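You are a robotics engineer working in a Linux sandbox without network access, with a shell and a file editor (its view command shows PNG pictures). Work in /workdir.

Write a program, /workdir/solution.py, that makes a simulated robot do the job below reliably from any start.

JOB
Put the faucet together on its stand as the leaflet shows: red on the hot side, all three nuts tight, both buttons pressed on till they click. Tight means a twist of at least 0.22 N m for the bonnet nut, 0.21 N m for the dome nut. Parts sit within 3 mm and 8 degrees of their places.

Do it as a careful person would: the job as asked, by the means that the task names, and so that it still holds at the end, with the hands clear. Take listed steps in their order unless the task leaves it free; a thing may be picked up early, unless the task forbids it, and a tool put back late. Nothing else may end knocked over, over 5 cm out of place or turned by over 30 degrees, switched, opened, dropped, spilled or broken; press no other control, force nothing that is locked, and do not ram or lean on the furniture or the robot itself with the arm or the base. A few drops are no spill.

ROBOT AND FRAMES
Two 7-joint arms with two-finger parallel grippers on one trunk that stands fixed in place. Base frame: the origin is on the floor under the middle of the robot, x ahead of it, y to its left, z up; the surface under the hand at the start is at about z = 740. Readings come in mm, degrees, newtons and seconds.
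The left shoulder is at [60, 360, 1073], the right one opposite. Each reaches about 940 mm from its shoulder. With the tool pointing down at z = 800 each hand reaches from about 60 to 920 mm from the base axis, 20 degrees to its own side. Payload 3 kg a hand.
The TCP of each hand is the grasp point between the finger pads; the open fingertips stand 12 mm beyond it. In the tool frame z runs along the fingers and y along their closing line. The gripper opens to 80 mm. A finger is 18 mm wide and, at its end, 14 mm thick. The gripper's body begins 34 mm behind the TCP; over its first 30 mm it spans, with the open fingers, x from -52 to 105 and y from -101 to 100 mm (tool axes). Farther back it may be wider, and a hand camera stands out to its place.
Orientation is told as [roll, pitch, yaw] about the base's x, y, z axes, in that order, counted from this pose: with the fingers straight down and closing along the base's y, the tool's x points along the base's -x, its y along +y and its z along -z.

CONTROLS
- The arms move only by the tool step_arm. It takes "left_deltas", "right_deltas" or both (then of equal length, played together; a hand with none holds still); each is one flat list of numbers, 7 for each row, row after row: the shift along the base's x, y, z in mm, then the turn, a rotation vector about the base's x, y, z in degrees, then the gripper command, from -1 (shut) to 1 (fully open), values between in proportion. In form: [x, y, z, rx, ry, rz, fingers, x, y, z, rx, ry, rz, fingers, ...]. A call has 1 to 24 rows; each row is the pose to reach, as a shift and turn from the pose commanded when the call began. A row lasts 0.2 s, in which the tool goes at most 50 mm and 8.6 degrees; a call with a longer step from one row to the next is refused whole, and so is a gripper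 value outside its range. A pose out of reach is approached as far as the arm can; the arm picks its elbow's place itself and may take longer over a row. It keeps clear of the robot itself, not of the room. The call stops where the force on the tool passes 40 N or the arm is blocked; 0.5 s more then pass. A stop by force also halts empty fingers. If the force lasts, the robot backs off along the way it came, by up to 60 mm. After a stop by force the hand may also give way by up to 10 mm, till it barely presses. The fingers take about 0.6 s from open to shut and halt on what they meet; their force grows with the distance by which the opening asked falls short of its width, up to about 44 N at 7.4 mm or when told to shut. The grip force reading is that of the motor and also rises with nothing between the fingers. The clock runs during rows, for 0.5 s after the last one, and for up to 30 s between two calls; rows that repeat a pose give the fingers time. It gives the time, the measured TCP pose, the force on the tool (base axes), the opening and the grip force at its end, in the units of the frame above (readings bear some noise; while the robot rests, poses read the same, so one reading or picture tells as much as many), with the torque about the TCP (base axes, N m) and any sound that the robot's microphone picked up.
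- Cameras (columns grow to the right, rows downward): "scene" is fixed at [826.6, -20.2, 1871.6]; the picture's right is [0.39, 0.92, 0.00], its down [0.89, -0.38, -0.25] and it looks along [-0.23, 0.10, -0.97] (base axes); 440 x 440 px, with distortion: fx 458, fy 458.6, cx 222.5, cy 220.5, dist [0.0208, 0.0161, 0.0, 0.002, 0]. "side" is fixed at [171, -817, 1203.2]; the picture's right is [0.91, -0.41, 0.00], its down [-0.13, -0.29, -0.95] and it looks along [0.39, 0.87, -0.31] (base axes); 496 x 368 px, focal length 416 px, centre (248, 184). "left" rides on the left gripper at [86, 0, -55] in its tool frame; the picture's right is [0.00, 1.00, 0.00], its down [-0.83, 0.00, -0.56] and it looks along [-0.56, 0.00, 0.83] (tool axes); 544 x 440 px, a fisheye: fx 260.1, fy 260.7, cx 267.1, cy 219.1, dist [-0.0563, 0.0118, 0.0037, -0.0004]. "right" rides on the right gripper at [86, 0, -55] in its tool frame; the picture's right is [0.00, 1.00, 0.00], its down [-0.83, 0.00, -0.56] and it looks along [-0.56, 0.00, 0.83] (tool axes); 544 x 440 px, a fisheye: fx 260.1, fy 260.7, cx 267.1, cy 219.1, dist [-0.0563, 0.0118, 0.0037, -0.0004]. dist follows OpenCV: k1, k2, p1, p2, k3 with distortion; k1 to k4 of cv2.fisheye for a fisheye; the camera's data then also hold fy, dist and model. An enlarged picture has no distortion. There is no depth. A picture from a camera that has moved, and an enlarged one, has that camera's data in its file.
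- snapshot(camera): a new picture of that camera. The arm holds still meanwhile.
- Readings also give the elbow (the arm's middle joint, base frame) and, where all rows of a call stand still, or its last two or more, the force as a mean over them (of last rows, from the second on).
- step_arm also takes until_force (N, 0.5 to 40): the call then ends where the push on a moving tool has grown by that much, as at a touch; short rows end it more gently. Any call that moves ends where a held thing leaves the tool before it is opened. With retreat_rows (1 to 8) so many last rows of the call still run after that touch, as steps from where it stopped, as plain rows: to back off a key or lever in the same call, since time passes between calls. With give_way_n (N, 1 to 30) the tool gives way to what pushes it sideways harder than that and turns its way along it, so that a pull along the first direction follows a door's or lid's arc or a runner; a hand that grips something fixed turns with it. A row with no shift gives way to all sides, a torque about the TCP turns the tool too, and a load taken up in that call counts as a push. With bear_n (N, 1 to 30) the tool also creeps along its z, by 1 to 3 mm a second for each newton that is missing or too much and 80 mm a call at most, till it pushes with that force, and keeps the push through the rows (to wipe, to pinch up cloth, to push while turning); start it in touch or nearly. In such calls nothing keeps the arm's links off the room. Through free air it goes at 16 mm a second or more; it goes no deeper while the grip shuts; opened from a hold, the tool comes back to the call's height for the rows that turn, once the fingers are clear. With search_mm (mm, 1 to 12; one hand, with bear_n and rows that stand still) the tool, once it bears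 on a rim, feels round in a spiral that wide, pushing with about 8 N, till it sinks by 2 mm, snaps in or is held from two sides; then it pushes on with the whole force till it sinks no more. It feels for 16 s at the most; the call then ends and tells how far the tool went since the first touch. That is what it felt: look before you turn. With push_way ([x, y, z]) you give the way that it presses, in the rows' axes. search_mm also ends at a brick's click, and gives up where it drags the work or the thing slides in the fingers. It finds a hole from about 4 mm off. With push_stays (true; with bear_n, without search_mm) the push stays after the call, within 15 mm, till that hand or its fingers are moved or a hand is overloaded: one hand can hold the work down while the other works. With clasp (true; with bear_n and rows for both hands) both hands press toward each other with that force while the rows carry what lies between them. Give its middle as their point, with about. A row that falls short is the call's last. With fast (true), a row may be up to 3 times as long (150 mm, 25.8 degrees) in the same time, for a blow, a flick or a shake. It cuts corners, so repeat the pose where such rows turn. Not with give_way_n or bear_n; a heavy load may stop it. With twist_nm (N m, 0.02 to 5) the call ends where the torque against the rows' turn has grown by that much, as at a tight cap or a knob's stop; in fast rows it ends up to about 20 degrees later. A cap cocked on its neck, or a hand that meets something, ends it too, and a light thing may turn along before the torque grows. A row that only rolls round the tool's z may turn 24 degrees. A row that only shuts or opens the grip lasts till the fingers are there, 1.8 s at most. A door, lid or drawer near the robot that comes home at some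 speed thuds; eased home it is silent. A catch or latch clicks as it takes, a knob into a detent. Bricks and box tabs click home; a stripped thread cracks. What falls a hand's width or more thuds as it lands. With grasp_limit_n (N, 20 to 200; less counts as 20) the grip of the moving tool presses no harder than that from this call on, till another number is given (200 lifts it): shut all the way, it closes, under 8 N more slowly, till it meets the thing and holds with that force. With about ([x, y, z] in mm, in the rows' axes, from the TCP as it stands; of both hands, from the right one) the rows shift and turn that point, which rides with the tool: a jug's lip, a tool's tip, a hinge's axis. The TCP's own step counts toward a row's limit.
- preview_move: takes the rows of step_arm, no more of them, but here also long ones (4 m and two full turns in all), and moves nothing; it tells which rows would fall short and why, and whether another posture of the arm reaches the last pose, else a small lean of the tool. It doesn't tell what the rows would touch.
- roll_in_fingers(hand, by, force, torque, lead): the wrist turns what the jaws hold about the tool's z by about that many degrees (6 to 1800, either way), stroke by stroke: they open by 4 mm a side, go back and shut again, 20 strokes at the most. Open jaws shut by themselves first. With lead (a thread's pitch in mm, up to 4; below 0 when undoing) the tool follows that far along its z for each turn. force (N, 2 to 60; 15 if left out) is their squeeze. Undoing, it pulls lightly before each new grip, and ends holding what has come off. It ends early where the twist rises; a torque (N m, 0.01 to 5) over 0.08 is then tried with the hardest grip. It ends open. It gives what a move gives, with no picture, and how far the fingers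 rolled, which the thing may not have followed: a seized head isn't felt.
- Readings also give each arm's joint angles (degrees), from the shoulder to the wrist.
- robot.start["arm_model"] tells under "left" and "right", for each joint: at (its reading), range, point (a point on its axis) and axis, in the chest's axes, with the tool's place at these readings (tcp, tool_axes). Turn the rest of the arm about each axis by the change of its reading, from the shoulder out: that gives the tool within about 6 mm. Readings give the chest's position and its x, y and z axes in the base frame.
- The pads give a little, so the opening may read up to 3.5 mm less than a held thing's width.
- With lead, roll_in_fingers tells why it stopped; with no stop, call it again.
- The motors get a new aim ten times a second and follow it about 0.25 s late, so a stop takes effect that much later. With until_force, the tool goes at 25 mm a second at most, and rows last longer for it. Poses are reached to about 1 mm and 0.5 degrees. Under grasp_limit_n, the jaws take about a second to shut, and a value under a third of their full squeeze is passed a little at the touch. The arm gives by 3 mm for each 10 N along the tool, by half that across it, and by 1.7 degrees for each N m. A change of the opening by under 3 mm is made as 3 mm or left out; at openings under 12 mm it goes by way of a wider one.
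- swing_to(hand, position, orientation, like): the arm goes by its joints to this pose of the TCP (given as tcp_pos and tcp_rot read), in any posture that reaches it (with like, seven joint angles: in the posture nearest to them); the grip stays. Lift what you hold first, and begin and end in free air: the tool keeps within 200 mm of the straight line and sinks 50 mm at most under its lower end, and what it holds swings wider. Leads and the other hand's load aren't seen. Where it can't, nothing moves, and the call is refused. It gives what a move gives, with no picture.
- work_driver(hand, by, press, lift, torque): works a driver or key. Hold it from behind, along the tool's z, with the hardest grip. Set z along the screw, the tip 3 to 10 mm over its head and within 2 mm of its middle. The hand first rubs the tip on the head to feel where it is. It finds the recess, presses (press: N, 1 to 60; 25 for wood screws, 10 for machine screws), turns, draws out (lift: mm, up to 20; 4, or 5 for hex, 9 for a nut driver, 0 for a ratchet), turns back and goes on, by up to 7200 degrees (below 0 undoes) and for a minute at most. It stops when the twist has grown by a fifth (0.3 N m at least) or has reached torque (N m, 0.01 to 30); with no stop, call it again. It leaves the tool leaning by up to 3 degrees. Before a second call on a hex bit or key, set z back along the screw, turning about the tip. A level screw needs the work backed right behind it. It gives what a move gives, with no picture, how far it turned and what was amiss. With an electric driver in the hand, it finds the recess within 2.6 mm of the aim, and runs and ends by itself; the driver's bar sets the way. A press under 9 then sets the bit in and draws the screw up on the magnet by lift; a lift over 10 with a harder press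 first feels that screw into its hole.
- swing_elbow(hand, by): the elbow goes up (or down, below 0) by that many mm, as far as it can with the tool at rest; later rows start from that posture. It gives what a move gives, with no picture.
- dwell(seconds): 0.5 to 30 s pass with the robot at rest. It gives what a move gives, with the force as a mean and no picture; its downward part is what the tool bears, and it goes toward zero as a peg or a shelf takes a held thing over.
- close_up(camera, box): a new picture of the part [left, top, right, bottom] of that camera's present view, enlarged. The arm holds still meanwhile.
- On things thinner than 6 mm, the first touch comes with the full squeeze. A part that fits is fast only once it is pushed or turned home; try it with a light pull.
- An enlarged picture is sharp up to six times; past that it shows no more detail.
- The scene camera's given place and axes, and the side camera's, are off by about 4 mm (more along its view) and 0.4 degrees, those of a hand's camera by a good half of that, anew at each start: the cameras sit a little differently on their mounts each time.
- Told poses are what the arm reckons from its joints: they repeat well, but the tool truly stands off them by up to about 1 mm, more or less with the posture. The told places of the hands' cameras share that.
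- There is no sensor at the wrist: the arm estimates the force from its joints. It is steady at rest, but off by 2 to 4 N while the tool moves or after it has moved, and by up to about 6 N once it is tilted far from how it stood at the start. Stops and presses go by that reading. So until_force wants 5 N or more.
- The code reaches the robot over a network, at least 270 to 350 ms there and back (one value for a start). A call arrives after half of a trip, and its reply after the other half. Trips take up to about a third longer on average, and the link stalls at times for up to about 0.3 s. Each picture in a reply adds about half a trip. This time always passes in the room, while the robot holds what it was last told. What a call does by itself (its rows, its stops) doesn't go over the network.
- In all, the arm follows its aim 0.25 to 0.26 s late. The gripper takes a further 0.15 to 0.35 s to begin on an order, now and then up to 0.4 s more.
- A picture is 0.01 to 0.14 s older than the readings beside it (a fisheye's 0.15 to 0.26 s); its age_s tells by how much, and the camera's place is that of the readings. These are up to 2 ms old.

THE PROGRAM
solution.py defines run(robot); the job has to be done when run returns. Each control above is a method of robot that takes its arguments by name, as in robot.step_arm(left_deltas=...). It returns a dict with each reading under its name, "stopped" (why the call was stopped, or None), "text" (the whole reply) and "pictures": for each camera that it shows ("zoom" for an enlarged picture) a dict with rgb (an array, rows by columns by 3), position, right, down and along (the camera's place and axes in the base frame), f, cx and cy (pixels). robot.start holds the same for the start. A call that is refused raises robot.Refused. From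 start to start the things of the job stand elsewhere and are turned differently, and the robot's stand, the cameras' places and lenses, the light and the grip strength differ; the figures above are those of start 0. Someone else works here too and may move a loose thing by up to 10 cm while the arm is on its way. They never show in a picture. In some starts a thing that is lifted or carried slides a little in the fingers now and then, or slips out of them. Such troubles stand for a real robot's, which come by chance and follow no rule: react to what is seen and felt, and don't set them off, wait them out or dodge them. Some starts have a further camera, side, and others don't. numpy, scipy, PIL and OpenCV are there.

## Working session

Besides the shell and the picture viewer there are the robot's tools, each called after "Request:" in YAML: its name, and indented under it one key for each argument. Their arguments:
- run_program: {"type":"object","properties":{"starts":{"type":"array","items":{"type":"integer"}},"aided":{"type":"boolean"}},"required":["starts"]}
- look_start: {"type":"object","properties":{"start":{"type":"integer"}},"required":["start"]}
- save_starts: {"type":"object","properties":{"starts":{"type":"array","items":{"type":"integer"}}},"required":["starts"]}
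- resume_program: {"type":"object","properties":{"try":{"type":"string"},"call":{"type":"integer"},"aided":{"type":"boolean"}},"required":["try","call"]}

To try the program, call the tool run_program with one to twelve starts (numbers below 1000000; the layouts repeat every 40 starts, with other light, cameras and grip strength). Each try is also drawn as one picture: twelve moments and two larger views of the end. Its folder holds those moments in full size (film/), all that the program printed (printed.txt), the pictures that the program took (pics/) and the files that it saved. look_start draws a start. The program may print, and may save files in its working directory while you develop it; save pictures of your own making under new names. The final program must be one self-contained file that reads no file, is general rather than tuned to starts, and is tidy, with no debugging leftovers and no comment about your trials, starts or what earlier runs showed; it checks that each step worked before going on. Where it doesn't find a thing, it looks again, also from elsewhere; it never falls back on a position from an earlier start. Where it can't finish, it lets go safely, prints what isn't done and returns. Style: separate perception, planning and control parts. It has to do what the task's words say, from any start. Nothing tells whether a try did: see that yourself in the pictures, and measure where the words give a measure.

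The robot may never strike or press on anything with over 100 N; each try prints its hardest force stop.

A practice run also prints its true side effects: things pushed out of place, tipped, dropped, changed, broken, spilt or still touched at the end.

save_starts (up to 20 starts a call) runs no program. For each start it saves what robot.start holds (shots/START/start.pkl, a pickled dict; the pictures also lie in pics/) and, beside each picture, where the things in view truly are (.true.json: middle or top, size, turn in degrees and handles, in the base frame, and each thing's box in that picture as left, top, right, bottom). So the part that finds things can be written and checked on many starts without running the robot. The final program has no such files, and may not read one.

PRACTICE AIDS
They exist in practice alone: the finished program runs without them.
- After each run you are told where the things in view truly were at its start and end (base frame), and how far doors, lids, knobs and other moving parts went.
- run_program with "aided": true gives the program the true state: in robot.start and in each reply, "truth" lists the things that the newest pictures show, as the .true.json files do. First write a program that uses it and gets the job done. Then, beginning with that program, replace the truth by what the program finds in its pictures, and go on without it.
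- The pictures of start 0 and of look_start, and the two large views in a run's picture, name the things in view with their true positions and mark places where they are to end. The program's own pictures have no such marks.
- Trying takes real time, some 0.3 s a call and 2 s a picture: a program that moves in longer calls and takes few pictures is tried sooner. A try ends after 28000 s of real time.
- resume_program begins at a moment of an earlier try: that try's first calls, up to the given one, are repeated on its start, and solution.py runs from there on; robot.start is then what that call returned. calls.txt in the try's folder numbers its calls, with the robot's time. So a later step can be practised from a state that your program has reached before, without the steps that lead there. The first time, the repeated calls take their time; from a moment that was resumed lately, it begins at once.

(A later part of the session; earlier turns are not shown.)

Request:
run_program:
  starts: [20,21,22,23,24,25,26,27,28,29,30,31]
  aided: false

```text
start 20: the program did not end by itself; ended at 78 s after 44 calls; force stops 0; side effects: none; picture: runs/062_start20/film.png
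truly, at the start (base frame, mm): deck gasket middle [754.0, 348.0, 759.0], turned -88.0 degrees; deck plate middle [646.0, 378.0, 747.0], turned -127.0 degrees; valve seat middle [526.0, 348.0, 745.0], turned 55.0 degrees; red cartridge middle [796.0, 103.0, 770.0], turned 128.0 degrees; trim sleeve middle [815.0, -230.0, 755.0], turned -78.0 degrees; faucet handle middle [818.0, -33.0, 752.0], turned 56.0 degrees; valve seat middle [447.0, 123.0, 745.0], turned 36.0 degrees; blue cartridge middle [535.0, 398.0, 770.0], turned 170.0 degrees; trim sleeve middle [812.0, -329.0, 755.0], turned 98.0 degrees; faucet handle middle [491.0, -51.0, 752.0], turned -90.0 degrees; faucet spout middle [630.0, -91.0, 753.0], turned -141.0 degrees; lift rod middle [702.0, -146.0, 810.0], turned -59.0 degrees; bonnet nut middle [533.0, 244.0, 748.0], turned 12.0 degrees; red index button middle [820.0, 37.0, 745.0], turned -41.0 degrees; bonnet nut middle [512.0, 21.0, 748.0], turned 26.0 degrees; blue index button middle [598.0, -289.0, 745.0], turned 31.0 degrees
truly, at the end (base frame, mm): deck gasket middle [754.0, 348.0, 759.0], turned -88.0 degrees; deck plate middle [646.0, 378.0, 747.0], turned -127.0 degrees; valve seat middle [526.0, 348.0, 745.0], turned 55.0 degrees; red cartridge middle [796.0, 103.0, 770.0], turned 128.0 degrees; trim sleeve middle [815.0, -230.0, 755.0], turned -78.0 degrees; faucet handle middle [818.0, -33.0, 752.0], turned 56.0 degrees; valve seat middle [447.0, 123.0, 745.0], turned 36.0 degrees; blue cartridge middle [535.0, 398.0, 770.0], turned 170.0 degrees; trim sleeve middle [812.0, -329.0, 755.0], turned 98.0 degrees; faucet handle middle [491.0, -51.0, 752.0], turned -90.0 degrees; faucet spout middle [630.0, -91.0, 753.0], turned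 -141.0 degrees; lift rod middle [702.0, -146.0, 810.0], turned -59.0 degrees; bonnet nut middle [533.0, 244.0, 748.0], turned 12.0 degrees; red index button middle [820.0, 37.0, 745.0], turned -41.0 degrees; bonnet nut middle [512.0, 21.0, 748.0], turned 26.0 degrees; blue index button middle [598.0, -289.0, 745.0], turned 31.0 degrees

start 21: the simulator could not run this start; take another

start 22: the simulator could not run this start; take another

start 23: the program ran to its end; ended at 645 s after 278 calls; force stops 2, the hardest at 55 N; side effects: none; picture: runs/062_start23/film.png
truly, at the start (base frame, mm): deck gasket middle [720.0, 249.0, 759.0], turned -97.0 degrees; deck plate middle [867.0, 242.0, 760.0], turned -177.0 degrees; valve seat middle [523.0, -49.0, 745.0], turned -90.0 degrees; red cartridge middle [641.0, 219.0, 770.0], turned -79.0 degrees; trim sleeve middle [700.0, -376.0, 755.0], turned -68.0 degrees; faucet handle middle [409.0, -100.0, 752.0], turned 60.0 degrees; valve seat middle [593.0, 273.0, 745.0], turned 20.0 degrees; blue cartridge middle [845.0, 27.0, 770.0], turned -142.0 degrees; trim sleeve middle [789.0, -337.0, 755.0], turned 45.0 degrees; faucet handle middle [585.0, -194.0, 752.0], turned -82.0 degrees; faucet spout middle [730.0, 58.0, 755.0], turned -42.0 degrees; lift rod middle [770.0, -110.0, 810.0], turned -65.0 degrees; bonnet nut middle [505.0, 344.0, 748.0], turned 39.0 degrees; red index button middle [498.0, -271.0, 745.0], turned -74.0 degrees; bonnet nut middle [470.0, 105.0, 748.0], turned 26.0 degrees; blue index button middle [541.0, -323.0, 745.0], turned 47.0 degrees
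truly, at the end (base frame, mm): deck gasket middle [629.0, 0.0, 792.0], turned -90.0 degrees; deck plate middle [628.0, 0.0, 800.0], turned -90.0 degrees; valve seat middle [625.0, -51.0, 799.0], turned -51.0 degrees; red cartridge middle [641.0, 219.0, 770.0], turned -79.0 degrees; trim sleeve middle [700.0, -376.0, 755.0], turned -68.0 degrees; faucet handle middle [409.0, -100.0, 752.0], turned 60.0 degrees; valve seat middle [625.0, 51.0, 799.0], turned 20.0 degrees; blue cartridge middle [845.0, 27.0, 770.0], turned -142.0 degrees; trim sleeve middle [789.0, -337.0, 755.0], turned 45.0 degrees; faucet handle middle [585.0, -194.0, 752.0], turned -82.0 degrees; faucet spout middle [730.0, 58.0, 755.0], turned -42.0 degrees; lift rod middle [770.0, -110.0, 810.0], turned -65.0 degrees; bonnet nut middle [505.0, 344.0, 748.0], turned 39.0 degrees; red index button middle [498.0, -271.0, 745.0], turned -74.0 degrees; bonnet nut middle [470.0, 105.0, 748.0], turned 26.0 degrees; blue index button middle [541.0, -323.0, 745.0], turned 47.0 degrees
Done: the gasket.
Done: the deck plate.
Done: the valve seat on the hot side.
Done: the valve seat on the cold side.
Trouble: the right arm can not reach a pose.
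Trouble: the right arm can not reach a pose.
Trouble: the right arm can not reach a pose.
Trouble: the right arm can not reach a pose.
Trouble: the right arm can not reach a pose.
Trouble: the right arm can not reach a pose.
Trouble: the right arm can not reach a pose.
Trouble: the right arm can not reach a pose.
Trouble: the right arm can not reach a pose.
Trouble: the right arm can not reach a pose.
Trouble: the right arm can not reach a pose.
Trouble: the right arm can not reach a pose.
Giving up: 12 tries were not enough.
Not done: the cartridge on the hot side, the cartridge on the cold side, the bonnet nut on the hot side, the bonnet nut on the cold side, the spout, the dome nut, the trim sleeve on the hot side, the trim sleeve on the cold side, the handle on the hot side, the handle on the cold side, the button on the hot side, the button on the cold side, the lift rod

start 24: the program ran to its end; ended at 2377 s after 1236 calls; force stops 0; side effects: none; picture: runs/062_start24/film.png
truly, at the start (base frame, mm): deck gasket middle [696.0, 241.0, 759.0], turned -97.0 degrees; deck plate middle [818.0, -148.0, 747.0], turned 140.0 degrees; valve seat middle [477.0, 96.0, 745.0], turned -13.0 degrees; red cartridge middle [625.0, 102.0, 770.0], turned 66.0 degrees; trim sleeve middle [914.0, -401.0, 755.0], turned 130.0 degrees; faucet handle middle [665.0, -430.0, 752.0], turned 38.0 degrees; valve seat middle [765.0, 112.0, 745.0], turned -152.0 degrees; blue cartridge middle [692.0, 47.0, 770.0], turned -38.0 degrees; trim sleeve middle [814.0, -512.0, 755.0], turned 28.0 degrees; faucet handle middle [619.0, -588.0, 752.0], turned -56.0 degrees; faucet spout middle [526.0, -216.0, 753.0], turned -96.0 degrees; lift rod middle [833.0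, -275.0, 810.0], turned -88.0 degrees; bonnet nut middle [499.0, -15.0, 748.0], turned 174.0 degrees; red index button middle [543.0, -442.0, 745.0], turned 9.0 degrees; bonnet nut middle [818.0, 2.0, 748.0], turned -113.0 degrees; blue index button middle [539.0, -305.0, 745.0], turned 99.0 degrees
truly, at the end (base frame, mm): deck gasket middle [679.0, -100.0, 791.0], turned -90.0 degrees; deck plate middle [679.0, -101.0, 800.0], turned -90.0 degrees; valve seat middle [675.0, -49.0, 799.0], turned -29.0 degrees; red cartridge middle [676.0, -49.0, 833.0], turned 53.0 degrees; trim sleeve middle [676.0, -49.0, 818.0], turned -139.0 degrees; faucet handle middle [676.0, -49.0, 845.0], turned 59.0 degrees; valve seat middle [674.0, -151.0, 799.0], turned -141.0 degrees; blue cartridge middle [676.0, -151.0, 833.0], turned -42.0 degrees; trim sleeve middle [676.0, -152.0, 818.0], turned 87.0 degrees; faucet handle middle [675.0, -151.0, 845.0], turned -15.0 degrees; faucet spout middle [632.0, -99.0, 839.0], turned -91.0 degrees; lift rod middle [700.0, -101.0, 836.0], turned 52.0 degrees; bonnet nut middle [675.0, -49.0, 820.0], turned 161.0 degrees; red index button middle [676.0, -49.0, 864.0], turned 40.0 degrees; bonnet nut middle [675.0, -151.0, 819.0], turned 141.0 degrees; blue index button middle [676.0, -151.0, 864.0], turned 115.0 degrees
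Done: the gasket.
Done: the deck plate.
Done: the valve seat on the hot side.
Done: the valve seat on the cold side.
Done: the cartridge on the hot side.
Done: the cartridge on the cold side.
Done: the bonnet nut on the hot side.
Done: the bonnet nut on the cold side.
Done: the spout.
Done: the dome nut.
Done: the trim sleeve on the hot side.
Done: the trim sleeve on the cold side.
Done: the handle on the hot side.
Done: the handle on the cold side.
Done: the button on the hot side.
Done: the button on the cold side.
Trouble: the lift rod has moved.
Trouble: the lift rod is not where it was.
Trouble: the lift rod is not where it was.
Done: the lift rod.
The faucet is put together.

start 25: the program ran to its end; ended at 263 s after 138 calls; force stops 0; side effects: none; picture: runs/062_start25/film.png
truly, at the start (base frame, mm): deck gasket middle [712.0, 339.0, 759.0], turned -74.0 degrees; deck plate middle [753.0, 119.0, 750.0], turned -17.0 degrees; valve seat middle [627.0, 352.0, 745.0], turned -57.0 degrees; red cartridge middle [822.0, 244.0, 770.0], turned 65.0 degrees; trim sleeve middle [731.0, -12.0, 755.0], turned 120.0 degrees; faucet handle middle [706.0, -395.0, 752.0], turned 62.0 degrees; valve seat middle [555.0, 159.0, 745.0], turned 133.0 degrees; blue cartridge middle [728.0, 219.0, 770.0], turned 38.0 degrees; trim sleeve middle [949.0, -294.0, 755.0], turned 55.0 degrees; faucet handle middle [695.0, -297.0, 752.0], turned -148.0 degrees; faucet spout middle [767.0, -215.0, 753.0], turned -14.0 degrees; lift rod middle [803.0, -140.0, 810.0], turned -90.0 degrees; bonnet nut middle [563.0, 250.0, 748.0], turned 108.0 degrees; red index button middle [629.0, -195.0, 745.0], turned 61.0 degrees; bonnet nut middle [498.0,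 147.0, 748.0], turned 59.0 degrees; blue index button middle [826.0, -25.0, 745.0], turned 87.0 degrees
truly, at the end (base frame, mm): deck gasket middle [629.0, 50.0, 791.0], turned -90.0 degrees; deck plate middle [753.0, 119.0, 750.0], turned -17.0 degrees; valve seat middle [627.0, 352.0, 745.0], turned -57.0 degrees; red cartridge middle [822.0, 244.0, 770.0], turned 65.0 degrees; trim sleeve middle [731.0, -12.0, 755.0], turned 120.0 degrees; faucet handle middle [706.0, -395.0, 752.0], turned 62.0 degrees; valve seat middle [555.0, 159.0, 745.0], turned 133.0 degrees; blue cartridge middle [728.0, 219.0, 770.0], turned 38.0 degrees; trim sleeve middle [949.0, -294.0, 755.0], turned 55.0 degrees; faucet handle middle [695.0, -297.0, 752.0], turned -148.0 degrees; faucet spout middle [767.0, -215.0, 753.0], turned -14.0 degrees; lift rod middle [803.0, -140.0, 810.0], turned -90.0 degrees; bonnet nut middle [563.0, 250.0, 748.0], turned 108.0 degrees; red index button middle [629.0, -195.0, 745.0], turned 61.0 degrees; bonnet nut middle [498.0, 147.0, 748.0], turned 59.0 degrees; blue index button middle [826.0, -25.0, 745.0], turned 87.0 degrees
Done: the gasket.
Trouble: the left arm can not reach a pose.
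Trouble: the left arm can not reach a pose.
Trouble: the left arm can not reach a pose.
Trouble: the left arm can not reach a pose.
Trouble: the left arm can not reach a pose.
Trouble: the left arm can not reach a pose.
Trouble: the left arm can not reach a pose.
Trouble: the left arm can not reach a pose.
Trouble: the left arm can not reach a pose.
Trouble: the left arm can not reach a pose.
Trouble: the left arm can not reach a pose.
Trouble: the left arm can not reach a pose.
Giving up: 12 tries were not enough.
Not done: the deck plate, the valve seat on the hot side, the valve seat on the cold side, the cartridge on the hot side, the cartridge on the cold side, the bonnet nut on the hot side, the bonnet nut on the cold side, the spout, the dome nut, the trim sleeve on the hot side, the trim sleeve on the cold side, the handle on the hot side, the handle on the cold side, the button on the hot side, the button on the cold side, the lift rod

start 26: the program ran to its end; ended at 2214 s after 1204 calls; force stops 0; side effects: none; picture: runs/062_start26/film.png
truly, at the start (base frame, mm): deck gasket middle [726.0, 321.0, 759.0], turned -104.0 degrees; deck plate middle [766.0, 215.0, 750.0], turned -172.0 degrees; valve seat middle [707.0, 7.0, 745.0], turned -88.0 degrees; red cartridge middle [445.0, 79.0, 770.0], turned -53.0 degrees; trim sleeve middle [919.0, -362.0, 755.0], turned -151.0 degrees; faucet handle middle [724.0, -133.0, 752.0], turned 130.0 degrees; valve seat middle [798.0, 38.0, 745.0], turned 125.0 degrees; blue cartridge middle [512.0, 148.0, 770.0], turned 54.0 degrees; trim sleeve middle [393.0, -348.0, 755.0], turned -56.0 degrees; faucet handle middle [517.0, -163.0, 752.0], turned 92.0 degrees; faucet spout middle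 [520.0, -52.0, 753.0], turned -65.0 degrees; lift rod middle [824.0, -237.0, 810.0], turned -94.0 degrees; bonnet nut middle [596.0, 203.0, 748.0], turned -89.0 degrees; red index button middle [800.0, -318.0, 745.0], turned -110.0 degrees; bonnet nut middle [582.0, 377.0, 748.0], turned -11.0 degrees; blue index button middle [831.0, -405.0, 745.0], turned 103.0 degrees
truly, at the end (base frame, mm): deck gasket middle [629.0, 0.0, 791.0], turned -90.0 degrees; deck plate middle [628.0, 0.0, 800.0], turned -90.0 degrees; red cartridge middle [626.0, 51.0, 833.0], turned -39.0 degrees; trim sleeve middle [626.0, 51.0, 818.0], turned 56.0 degrees; faucet handle middle [625.0, -51.0, 845.0], turned 91.0 degrees; valve seat middle [625.0, -51.0, 799.0], turned 90.0 degrees; blue cartridge middle [625.0, -51.0, 833.0], turned 34.0 degrees; trim sleeve middle [625.0, -50.0, 818.0], turned -11.0 degrees; faucet handle middle [625.0, 51.0, 845.0], turned 120.0 degrees; faucet spout middle [582.0, 0.0, 839.0], turned -91.0 degrees; lift rod middle [646.0, 0.0, 836.0], turned -143.0 degrees; bonnet nut middle [625.0, -51.0, 819.0], turned -136.0 degrees; red index button middle [626.0, 51.0, 864.0], turned -64.0 degrees; bonnet nut middle [625.0, 51.0, 819.0], turned -66.0 degrees; blue index button middle [625.0, -51.0, 864.0], turned 119.0 degrees; dome nut middle [625.0, 0.0, 862.0], turned 161.0 degrees
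Done: the gasket.
Done: the deck plate.
Done: the valve seat on the hot side.
Done: the valve seat on the cold side.
Done: the cartridge on the hot side.
Done: the cartridge on the cold side.
Done: the bonnet nut on the hot side.
Done: the bonnet nut on the cold side.
Done: the spout.
Done: the dome nut.
Done: the trim sleeve on the hot side.
Done: the trim sleeve on the cold side.
Done: the handle on the hot side.
Done: the handle on the cold side.
Done: the button on the hot side.
Done: the button on the cold side.
Done: the lift rod.
The faucet is put together.

start 27: the program ran to its end; ended at 2401 s after 1320 calls; force stops 1, the hardest at 43 N; side effects: none; picture: runs/062_start27/film.png
truly, at the start (base frame, mm): deck gasket middle [684.0, 182.0, 759.0], turned -111.0 degrees; deck plate middle [854.0, 81.0, 747.0], turned -92.0 degrees; valve seat middle [832.0, -65.0, 745.0], turned 88.0 degrees; red cartridge middle [786.0, -87.0, 770.0], turned 90.0 degrees; trim sleeve middle [885.0, -386.0, 755.0], turned 135.0 degrees; faucet handle middle [807.0, -386.0, 752.0], turned 22.0 degrees; valve seat middle [774.0, -37.0, 745.0], turned -142.0 degrees; blue cartridge middle [552.0, 367.0, 770.0], turned -150.0 degrees; trim sleeve middle [563.0, -367.0, 755.0], turned -144.0 degrees; faucet handle middle [589.0, -231.0, 752.0], turned 84.0 degrees; faucet spout middle [745.0, -285.0, 757.0], turned 127.0 degrees; lift rod middle [868.0, -234.0, 810.0], turned -110.0 degrees; bonnet nut middle [531.0, 257.0, 748.0], turned 11.0 degrees; red index button middle [516.0, 98.0, 745.0], turned -11.0 degrees; bonnet nut middle [784.0, 323.0, 748.0], turned -53.0 degrees; blue index button middle [604.0, -169.0, 745.0], turned -58.0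 degrees
truly, at the end (base frame, mm): deck gasket middle [679.0, -49.0, 791.0], turned -90.0 degrees; deck plate middle [678.0, -50.0, 800.0], turned -90.0 degrees; valve seat middle [675.0, 0.0, 799.0], turned 175.0 degrees; red cartridge middle [676.0, 1.0, 833.0], turned 134.0 degrees; trim sleeve middle [675.0, -100.0, 818.0], turned -90.0 degrees; faucet handle middle [675.0, -101.0, 845.0], turned 46.0 degrees; valve seat middle [675.0, -101.0, 799.0], turned 129.0 degrees; blue cartridge middle [675.0, -101.0, 833.0], turned 166.0 degrees; trim sleeve middle [675.0, 2.0, 818.0], turned -129.0 degrees; faucet handle middle [675.0, 1.0, 845.0], turned 121.0 degrees; faucet spout middle [632.0, -49.0, 839.0], turned -91.0 degrees; lift rod middle [696.0, -50.0, 836.0], turned -127.0 degrees; bonnet nut middle [675.0, 1.0, 820.0], turned -12.0 degrees; red index button middle [676.0, 1.0, 864.0], turned -27.0 degrees; bonnet nut middle [675.0, -101.0, 819.0], turned -97.0 degrees; blue index button middle [675.0, -101.0, 864.0], turned 2.0 degrees
Trouble: the fingers missed the gasket.
Done: the gasket.
Done: the deck plate.
Done: the valve seat on the hot side.
Done: the valve seat on the cold side.
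Done: the cartridge on the hot side.
Done: the cartridge on the cold side.
Done: the bonnet nut on the hot side.
Done: the bonnet nut on the cold side.
Trouble: the spout has moved.
Trouble: the spout has moved.
Done: the spout.
Done: the dome nut.
Done: the trim sleeve on the hot side.
Done: the trim sleeve on the cold side.
Done: the handle on the hot side.
Done: the handle on the cold side.
Done: the button on the hot side.
Done: the button on the cold side.
Done: the lift rod.
The faucet is put together.

start 28: the program ran to its end; ended at 2219 s after 1152 calls; force stops 0; side effects: none; picture: runs/062_start28/film.png
truly, at the start (base frame, mm): deck gasket middle [675.0, 226.0, 759.0], turned -86.0 degrees; deck plate middle [532.0, 298.0, 747.0], turned -27.0 degrees; valve seat middle [706.0, 75.0, 745.0], turned 69.0 degrees; red cartridge middle [608.0, 110.0, 770.0], turned -153.0 degrees; trim sleeve middle [763.0, -426.0, 755.0], turned 155.0 degrees; faucet handle middle [535.0, -469.0, 752.0], turned -79.0 degrees; valve seat middle [703.0, -140.0, 745.0], turned 67.0 degrees; blue cartridge middle [530.0, -26.0, 770.0], turned -83.0 degrees; trim sleeve middle [497.0, -257.0, 755.0], turned -144.0 degrees; faucet handle middle [697.0, -556.0, 752.0], turned 148.0 degrees; faucet spout middle [814.0, -93.0, 753.0], turned 51.0 degrees; lift rod middle [758.0, -328.0, 810.0], turned -107.0 degrees; bonnet nut middle [486.0, 150.0, 748.0], turned 137.0 degrees; red index button middle [479.0, -170.0, 745.0], turned -31.0 degrees; bonnet nut middle [646.0, 60.0, 748.0], turned 10.0 degrees; blue index button middle [706.0, -202.0, 745.0], turned 64.0 degrees
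truly, at the end (base frame, mm): deck gasket middle [629.0, -100.0, 791.0], turned -90.0 degrees; deck plate middle [629.0, -100.0, 800.0], turned -90.0 degrees; valve seat middle [625.0, -49.0, 799.0], turned 55.0 degrees; red cartridge middle [626.0, -49.0, 833.0], turned -170.0 degrees; trim sleeve middle [626.0, -152.0, 818.0], turned -161.0 degrees; faucet handle middle [626.0, -49.0, 845.0], turned -45.0 degrees; valve seat middle [624.0, -151.0, 799.0], turned -146.0 degrees; blue cartridge middle [626.0, -151.0, 833.0], turned -132.0 degrees; trim sleeve middle [626.0, -49.0, 818.0], turned -145.0 degrees; faucet handle middle [625.0, -151.0, 845.0], turned 175.0 degrees; faucet spout middle [582.0, -100.0, 839.0], turned -91.0 degrees; lift rod middle [650.0, -101.0, 836.0], turned -98.0 degrees; bonnet nut middle [625.0, -49.0, 820.0], turned 116.0 degrees; red index button middle [626.0, -49.0, 864.0], turned -17.0 degrees; bonnet nut middle [625.0, -151.0, 819.0], turned -20.0 degrees; blue index button middle [626.0, -151.0, 864.0], turned -57.0 degrees
Done: the gasket.
Done: the deck plate.
Done: the valve seat on the hot side.
Trouble: the valve seat is not where it was.
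Done: the valve seat on the cold side.
Done: the cartridge on the hot side.
Done: the cartridge on the cold side.
Done: the bonnet nut on the hot side.
Done: the bonnet nut on the cold side.
Done: the spout.
Done: the dome nut.
Done: the trim sleeve on the hot side.
Done: the trim sleeve on the cold side.
Done: the handle on the hot side.
Done: the handle on the cold side.
Done: the button on the hot side.
Done: the button on the cold side.
Done: the lift rod.
The faucet is put together.

start 29: the program ran to its end; ended at 2542 s after 1318 calls; force stops 1, the hardest at 40 N; side effects: none; picture: runs/062_start29/film.png
truly, at the start (base frame, mm): deck gasket middle [669.0, 434.0, 759.0], turned -102.0 degrees; deck plate middle [725.0, 340.0, 759.0], turned -85.0 degrees; valve seat middle [470.0, 26.0, 745.0], turned -21.0 degrees; red cartridge middle [446.0, 216.0, 770.0], turned 101.0 degrees; trim sleeve middle [714.0, 5.0, 755.0], turned -157.0 degrees; faucet handle middle [609.0, -235.0, 752.0], turned 73.0 degrees; valve seat middle [638.0, 260.0, 745.0], turned 73.0 degrees; blue cartridge middle [729.0, 175.0, 770.0], turned 42.0 degrees; trim sleeve middle [813.0, 58.0, 755.0], turned 167.0 degrees; faucet handle middle [703.0, -366.0, 752.0], turned 165.0 degrees; faucet spout middle [851.0, -144.0, 753.0], turned 16.0 degrees; lift rod middle [704.0, -123.0, 810.0], turned -111.0 degrees; bonnet nut middle [529.0, 274.0, 748.0], turned -8.0 degrees; red index button middle [428.0, -29.0, 745.0], turned -116.0 degrees; bonnet nut middle [801.0, 171.0, 748.0], turned 99.0 degrees; blue index button middle [535.0, -17.0, 745.0], turned 129.0 degrees
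truly, at the end (base frame, mm): deck gasket middle [628.0, 99.0, 791.0], turned 90.0 degrees; deck plate middle [629.0, 101.0, 800.0], turned -90.0 degrees; valve seat middle [624.0, 49.0, 799.0], turned 8.0 degrees; red cartridge middle [626.0, 151.0, 833.0], turned 103.0 degrees; trim sleeve middle [626.0, 49.0, 818.0], turned 143.0 degrees; faucet handle middle [626.0, 151.0, 845.0], turned 105.0 degrees; valve seat middle [625.0, 151.0, 799.0], turned 90.0 degrees; blue cartridge middle [626.0, 49.0, 833.0], turned 24.0 degrees; trim sleeve middle [626.0, 151.0, 818.0], turned 106.0 degrees; faucet handle middle [626.0, 49.0, 845.0], turned -151.0 degrees; faucet spout middle [582.0, 101.0, 839.0], turned -91.0 degrees; lift rod middle [649.0, 98.0, 836.0], turned -81.0 degrees; bonnet nut middle [625.0, 151.0, 820.0], turned -48.0 degrees; red index button middle [626.0, 151.0, 864.0], turned -97.0 degrees; bonnet nut middle [625.0, 49.0, 819.0], turned 55.0 degrees; blue index button middle [626.0, 49.0, 864.0], turned 171.0 degrees
Trouble: the left arm was stopped: stopped in row 9 (left hand): the held thing left the tool; the commanded pose is now the measured one.
Trouble: the gasket has moved.
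Done: the gasket.
Done: the deck plate.
Done: the valve seat on the hot side.
Done: the valve seat on the cold side.
Done: the cartridge on the hot side.
Done: the cartridge on the cold side.
Done: the bonnet nut on the hot side.
Done: the bonnet nut on the cold side.
Done: the spout.
Trouble: the left arm was stopped: stopped in row 4 (left hand): the held thing left the tool; the commanded pose is now the measured one.
Done: the dome nut.
Done: the trim sleeve on the hot side.
Done: the trim sleeve on the cold side.
Done: the handle on the hot side.
Done: the handle on the cold side.
Done: the button on the hot side.
Trouble: the blue button has moved.
Done: the button on the cold side.
Done: the lift rod.
The faucet is put together.

start 30: the program ran to its end; ended at 2566 s after 1010 calls; force stops 0; side effects: none; picture: runs/062_start30/film.png
truly, at the start (base frame, mm): deck gasket middle [587.0, 357.0, 759.0], turned -80.0 degrees; deck plate middle [680.0, 500.0, 747.0], turned -170.0 degrees; valve seat middle [466.0, 11.0, 745.0], turned 171.0 degrees; red cartridge middle [432.0, 156.0, 770.0], turned 116.0 degrees; trim sleeve middle [911.0, -194.0, 755.0], turned -94.0 degrees; faucet handle middle [800.0, 42.0, 752.0], turned 147.0 degrees; valve seat middle [724.0, 50.0, 745.0], turned -127.0 degrees; blue cartridge middle [517.0, 150.0, 770.0], turned -144.0 degrees; trim sleeve middle [614.0, -403.0, 755.0], turned 69.0 degrees; faucet handle middle [360.0, 28.0, 752.0], turned -136.0 degrees; faucet spout middle [676.0, -186.0, 753.0], turned -17.0 degrees; lift rod middle [755.0, -46.0, 810.0], turned -78.0 degrees; bonnet nut middle [755.0, 363.0, 748.0], turned -4.0 degrees; red index button middle [522.0, -184.0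, 745.0], turned -58.0 degrees; bonnet nut middle [700.0, 183.0, 748.0], turned -121.0 degrees; blue index button middle [727.0, -315.0, 745.0], turned 37.0 degrees
truly, at the end (base frame, mm): deck gasket middle [629.0, 100.0, 791.0], turned -90.0 degrees; deck plate middle [629.0, 101.0, 800.0], turned -90.0 degrees; valve seat middle [624.0, 151.0, 799.0], turned -159.0 degrees; red cartridge middle [626.0, 151.0, 833.0], turned 131.0 degrees; trim sleeve middle [430.0, -120.0, 755.0], turned -4.0 degrees; faucet handle middle [469.0, 0.0, 752.0], turned -15.0 degrees; valve seat middle [625.0, 49.0, 803.0], turned 5.0 degrees; blue cartridge middle [628.0, 56.0, 841.0], turned -137.0 degrees; trim sleeve middle [614.0, -403.0, 755.0], turned 69.0 degrees; faucet handle middle [360.0, 28.0, 752.0], turned -136.0 degrees; faucet spout middle [676.0, -186.0, 753.0], turned -17.0 degrees; lift rod middle [755.0, -46.0, 810.0], turned -78.0 degrees; bonnet nut middle [755.0, 363.0, 748.0], turned -4.0 degrees; red index button middle [522.0, -184.0, 745.0], turned -58.0 degrees; bonnet nut middle [700.0, 183.0, 748.0], turned -121.0 degrees; blue index button middle [727.0, -315.0, 745.0], turned 37.0 degrees
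Done: the gasket.
Done: the deck plate.
Done: the valve seat on the hot side.
Done: the valve seat on the cold side.
Trouble: the handle has moved.
Done: the cartridge on the hot side.
Trouble: the cartridge on the cold side is not home.
Trouble: the cartridge on the cold side is not home.
Trouble: the cartridge on the cold side is not in its place.
Trouble: no hand can take the blue cartridge.
Trouble: no hand can take the blue cartridge.
Trouble: no hand can take the blue cartridge.
Trouble: no hand can take the blue cartridge.
Trouble: no hand can take the blue cartridge.
Trouble: no hand can take the blue cartridge.
Trouble: the blue cartridge is not where it was.
Trouble: no hand can take the blue cartridge.
Trouble: no hand can take the blue cartridge.
Giving up: 12 tries were not enough.
Not done: the cartridge on the cold side, the bonnet nut on the hot side, the bonnet nut on the cold side, the spout, the dome nut, the trim sleeve on the hot side, the trim sleeve on the cold side, the handle on the hot side, the handle on the cold side, the button on the hot side, the button on the cold side, the lift rod

start 31: the program did not end by itself; ended at 76 s after 42 calls; force stops 0; side effects: none; picture: runs/062_start31/film.png
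truly, at the start (base frame, mm): deck gasket middle [739.0, 247.0, 759.0], turned -102.0 degrees; deck plate middle [873.0, 272.0, 758.0], turned -10.0 degrees; valve seat middle [922.0, 185.0, 745.0], turned -103.0 degrees; red cartridge middle [638.0, -81.0, 770.0], turned -47.0 degrees; trim sleeve middle [900.0, -232.0, 755.0], turned -91.0 degrees; faucet handle middle [492.0, -164.0, 752.0], turned 173.0 degrees; valve seat middle [678.0, 466.0, 745.0], turned 99.0 degrees; blue cartridge middle [566.0, 251.0, 770.0], turned 28.0 degrees; trim sleeve middle [755.0, -268.0, 755.0], turned -20.0 degrees; faucet handle middle [595.0, -144.0, 752.0], turned 150.0 degrees; faucet spout middle [845.0, 25.0, 753.0], turned -70.0 degrees; lift rod middle [914.0, -112.0, 810.0], turned -92.0 degrees; bonnet nut middle [640.0, 119.0, 748.0], turned 53.0 degrees; red index button middle [580.0, 15.0, 745.0], turned -56.0 degrees; bonnet nut middle [521.0, 121.0, 748.0], turned -96.0 degrees; blue index button middle [817.0, -220.0, 745.0], turned 2.0 degrees
truly, at the end (base frame, mm): deck gasket middle [739.0, 247.0, 759.0], turned -102.0 degrees; deck plate middle [873.0, 272.0, 758.0], turned -10.0 degrees; valve seat middle [922.0, 185.0, 745.0], turned -103.0 degrees; red cartridge middle [638.0, -81.0, 770.0], turned -47.0 degrees; trim sleeve middle [900.0, -232.0, 755.0], turned -91.0 degrees; faucet handle middle [492.0, -164.0, 752.0], turned 173.0 degrees; valve seat middle [678.0, 466.0, 745.0], turned 99.0 degrees; blue cartridge middle [566.0, 251.0, 770.0], turned 28.0 degrees; trim sleeve middle [755.0, -268.0, 755.0], turned -20.0 degrees; faucet handle middle [595.0, -144.0, 752.0], turned 150.0 degrees; faucet spout middle [845.0, 25.0, 753.0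], turned -70.0 degrees; lift rod middle [914.0, -112.0, 810.0], turned -92.0 degrees; bonnet nut middle [640.0, 119.0, 748.0], turned 53.0 degrees; red index button middle [580.0, 15.0, 745.0], turned -56.0 degrees; bonnet nut middle [521.0, 121.0, 748.0], turned -96.0 degrees; blue index button middle [817.0, -220.0, 745.0], turned 2.0 degrees
```

```bash
cd /workdir/runs; for d in 062_*; do echo "== $d: $(grep -a -c '^Done' $d/printed.txt) done; $(tail -1 $d/printed.txt | cut -c1-120)"; grep -a -v "^Done\|put together" $d/printed.txt | cut -c1-170 | uniq -c | head -8; done
```

```text
== 062_start20: 0 done; 
== 062_start21: 0 done; 
== 062_start22: 0 done; 
== 062_start23: 4 done; Not done: the cartridge on the hot side, the cartridge on the cold side, the bonnet nut on the hot side, the bonnet nut 
     12 Trouble: the right arm can not reach a pose.
      1 Giving up: 12 tries were not enough.
      1 Not done: the cartridge on the hot side, the cartridge on the cold side, the bonnet nut on the hot side, the bonnet nut on the cold side, the spout, the dome nut, the tri
== 062_start24: 17 done; The faucet is put together.
      1 Trouble: the lift rod has moved.
      2 Trouble: the lift rod is not where it was.
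== 062_start25: 1 done; Not done: the deck plate, the valve seat on the hot side, the valve seat on the cold side, the cartridge on the hot side
     12 Trouble: the left arm can not reach a pose.
      1 Giving up: 12 tries were not enough.
      1 Not done: the deck plate, the valve seat on the hot side, the valve seat on the cold side, the cartridge on the hot side, the cartridge on the cold side, the bonnet nut o
== 062_start26: 17 done; The faucet is put together.
== 062_start27: 17 done; The faucet is put together.
      1 Trouble: the fingers missed the gasket.
      2 Trouble: the spout has moved.
== 062_start28: 17 done; The faucet is put together.
      1 Trouble: the valve seat is not where it was.
== 062_start29: 17 done; The faucet is put together.
      1 Trouble: the left arm was stopped: stopped in row 9 (left hand): the held thing left the tool; the commanded pose is now the measured one.
      1 Trouble: the gasket has moved.
      1 Trouble: the left arm was stopped: stopped in row 4 (left hand): the held thing left the tool; the commanded pose is now the measured one.
      1 Trouble: the blue button has moved.
== 062_start30: 5 done; Not done: the cartridge on the cold side, the bonnet nut on the hot side, the bonnet nut on the cold side, the spout, th
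      1 Trouble: the handle has moved.
      2 Trouble: the cartridge on the cold side is not home.
      1 Trouble: the cartridge on the cold side is not in its place.
      6 Trouble: no hand can take the blue cartridge.
      1 Trouble: the blue cartridge is not where it was.
      2 Trouble: no hand can take the blue cartridge.
      1 Giving up: 12 tries were not enough.
      1 Not done: the cartridge on the cold side, the bonnet nut on the hot side, the bonnet nut on the cold side, the spout, the dome nut, the trim sleeve on the hot side, the t
== 062_start31: 0 done; 
```

```bash
cd /workdir/runs; ls -la 062_start20 062_start31 | head -30; tail -3 062_start20/calls.txt; tail -2 062_start31/calls.txt; cat 062_start20/printed.txt | head; for s in 23 25; do echo == $s; tail -42 062_start$s/calls.txt | cut -c1-80 | tr '\n' ';'; echo; done; ls 062_start25/pics | tail -5; free -m
```

```text
062_start20:
total 1272
drwxr-xr-x   4 agent agent    4096 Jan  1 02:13 .
drwxr-xr-x 150 agent agent    4096 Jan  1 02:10 ..
-rw-r--r--   1 agent agent     822 Jan  1  1970 calls.txt
drwxr-xr-x   2 agent agent    4096 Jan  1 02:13 film
-rw-r--r--   1 agent agent 1157043 Jan  1  1970 film.png
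drwxr-xr-x   2 agent agent    4096 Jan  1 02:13 pics
-rw-r--r--   1 agent agent       0 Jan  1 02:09 printed.txt
-rw-r--r--   1 agent agent  119652 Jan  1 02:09 solution.py

062_start31:
total 1224
drwxr-xr-x   4 agent agent    4096 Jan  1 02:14 .
drwxr-xr-x 150 agent agent    4096 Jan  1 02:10 ..
-rw-r--r--   1 agent agent     784 Jan  1  1970 calls.txt
drwxr-xr-x   2 agent agent    4096 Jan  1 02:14 film
-rw-r--r--   1 agent agent 1107482 Jan  1  1970 film.png
drwxr-xr-x   2 agent agent    4096 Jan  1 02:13 pics
-rw-r--r--   1 agent agent       0 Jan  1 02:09 printed.txt
-rw-r--r--   1 agent agent  119652 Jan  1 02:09 solution.py
42 75.8 s close_up
43 77.2 s step_arm
44 77.7 s close_up
41 75.6 s step_arm
42 75.9 s close_up
== 23
237 453.8 s step_arm;238 456.3 s step_arm;239 458.8 s step_arm;240 461.2 s step_arm;241 463.3 s step_arm;242 465.1 s step_arm;243 465.9 s close_up;244 484.5 s step_arm;245 487.1 s step_arm;246 488.6 s step_arm;247 502.1 s step_arm;248 503.6 s step_arm;249 505.1 s step_arm;250 516.5 s step_arm;251 518.1 s step_arm;252 519.6 s step_arm;253 531.1 s step_arm;254 532.8 s step_arm;255 534.3 s step_arm;256 545.0 s step_arm;257 546.6 s step_arm;258 548.2 s step_arm;259 558.6 s step_arm;260 560.3 s step_arm;261 562.2 s step_arm;262 572.5 s step_arm;263 574.1 s step_arm;264 575.5 s step_arm;265 585.6 s step_arm;266 587.0 s step_arm;267 588.5 s step_arm;268 599.0 s step_arm;269 600.6 s step_arm;270 602.0 s step_arm;271 612.3 s step_arm;272 613.7 s step_arm;273 615.3 s step_arm;274 625.3 s step_arm;275 627.0 s step_arm;276 638.1 s step_arm;277 639.8 s step_arm;278 645.0 s step_arm;
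== 25
97 182.7 s step_arm;98 183.9 s step_arm;99 185.3 s step_arm;100 187.5 s step_arm;101 192.6 s step_arm;102 194.0 s step_arm;103 198.5 s step_arm;104 200.3 s step_arm;105 202.0 s step_arm;106 204.1 s step_arm;107 205.8 s step_arm;108 207.5 s step_arm;109 209.6 s step_arm;110 211.3 s step_arm;111 212.7 s step_arm;112 214.6 s step_arm;113 216.2 s step_arm;114 217.9 s step_arm;115 219.9 s step_arm;116 221.5 s step_arm;117 222.9 s step_arm;118 224.8 s step_arm;119 226.6 s step_arm;120 228.0 s step_arm;121 230.0 s step_arm;122 231.8 s step_arm;123 233.2 s step_arm;124 235.2 s step_arm;125 236.8 s step_arm;126 238.4 s step_arm;127 240.6 s step_arm;128 242.3 s step_arm;129 244.0 s step_arm;130 246.0 s step_arm;131 247.8 s step_arm;132 249.2 s step_arm;133 251.2 s step_arm;134 252.8 s step_arm;135 254.2 s step_arm;136 256.3 s step_arm;137 258.0 s step_arm;138 262.5 s step_arm;
062_zoom.png
067_zoom.json
067_zoom.png
072_zoom.json
072_zoom.png
               total        used        free      shared  buff/cache   available
Mem:            3984         358        3572          13         300        3626
Swap:              0           0           0
```

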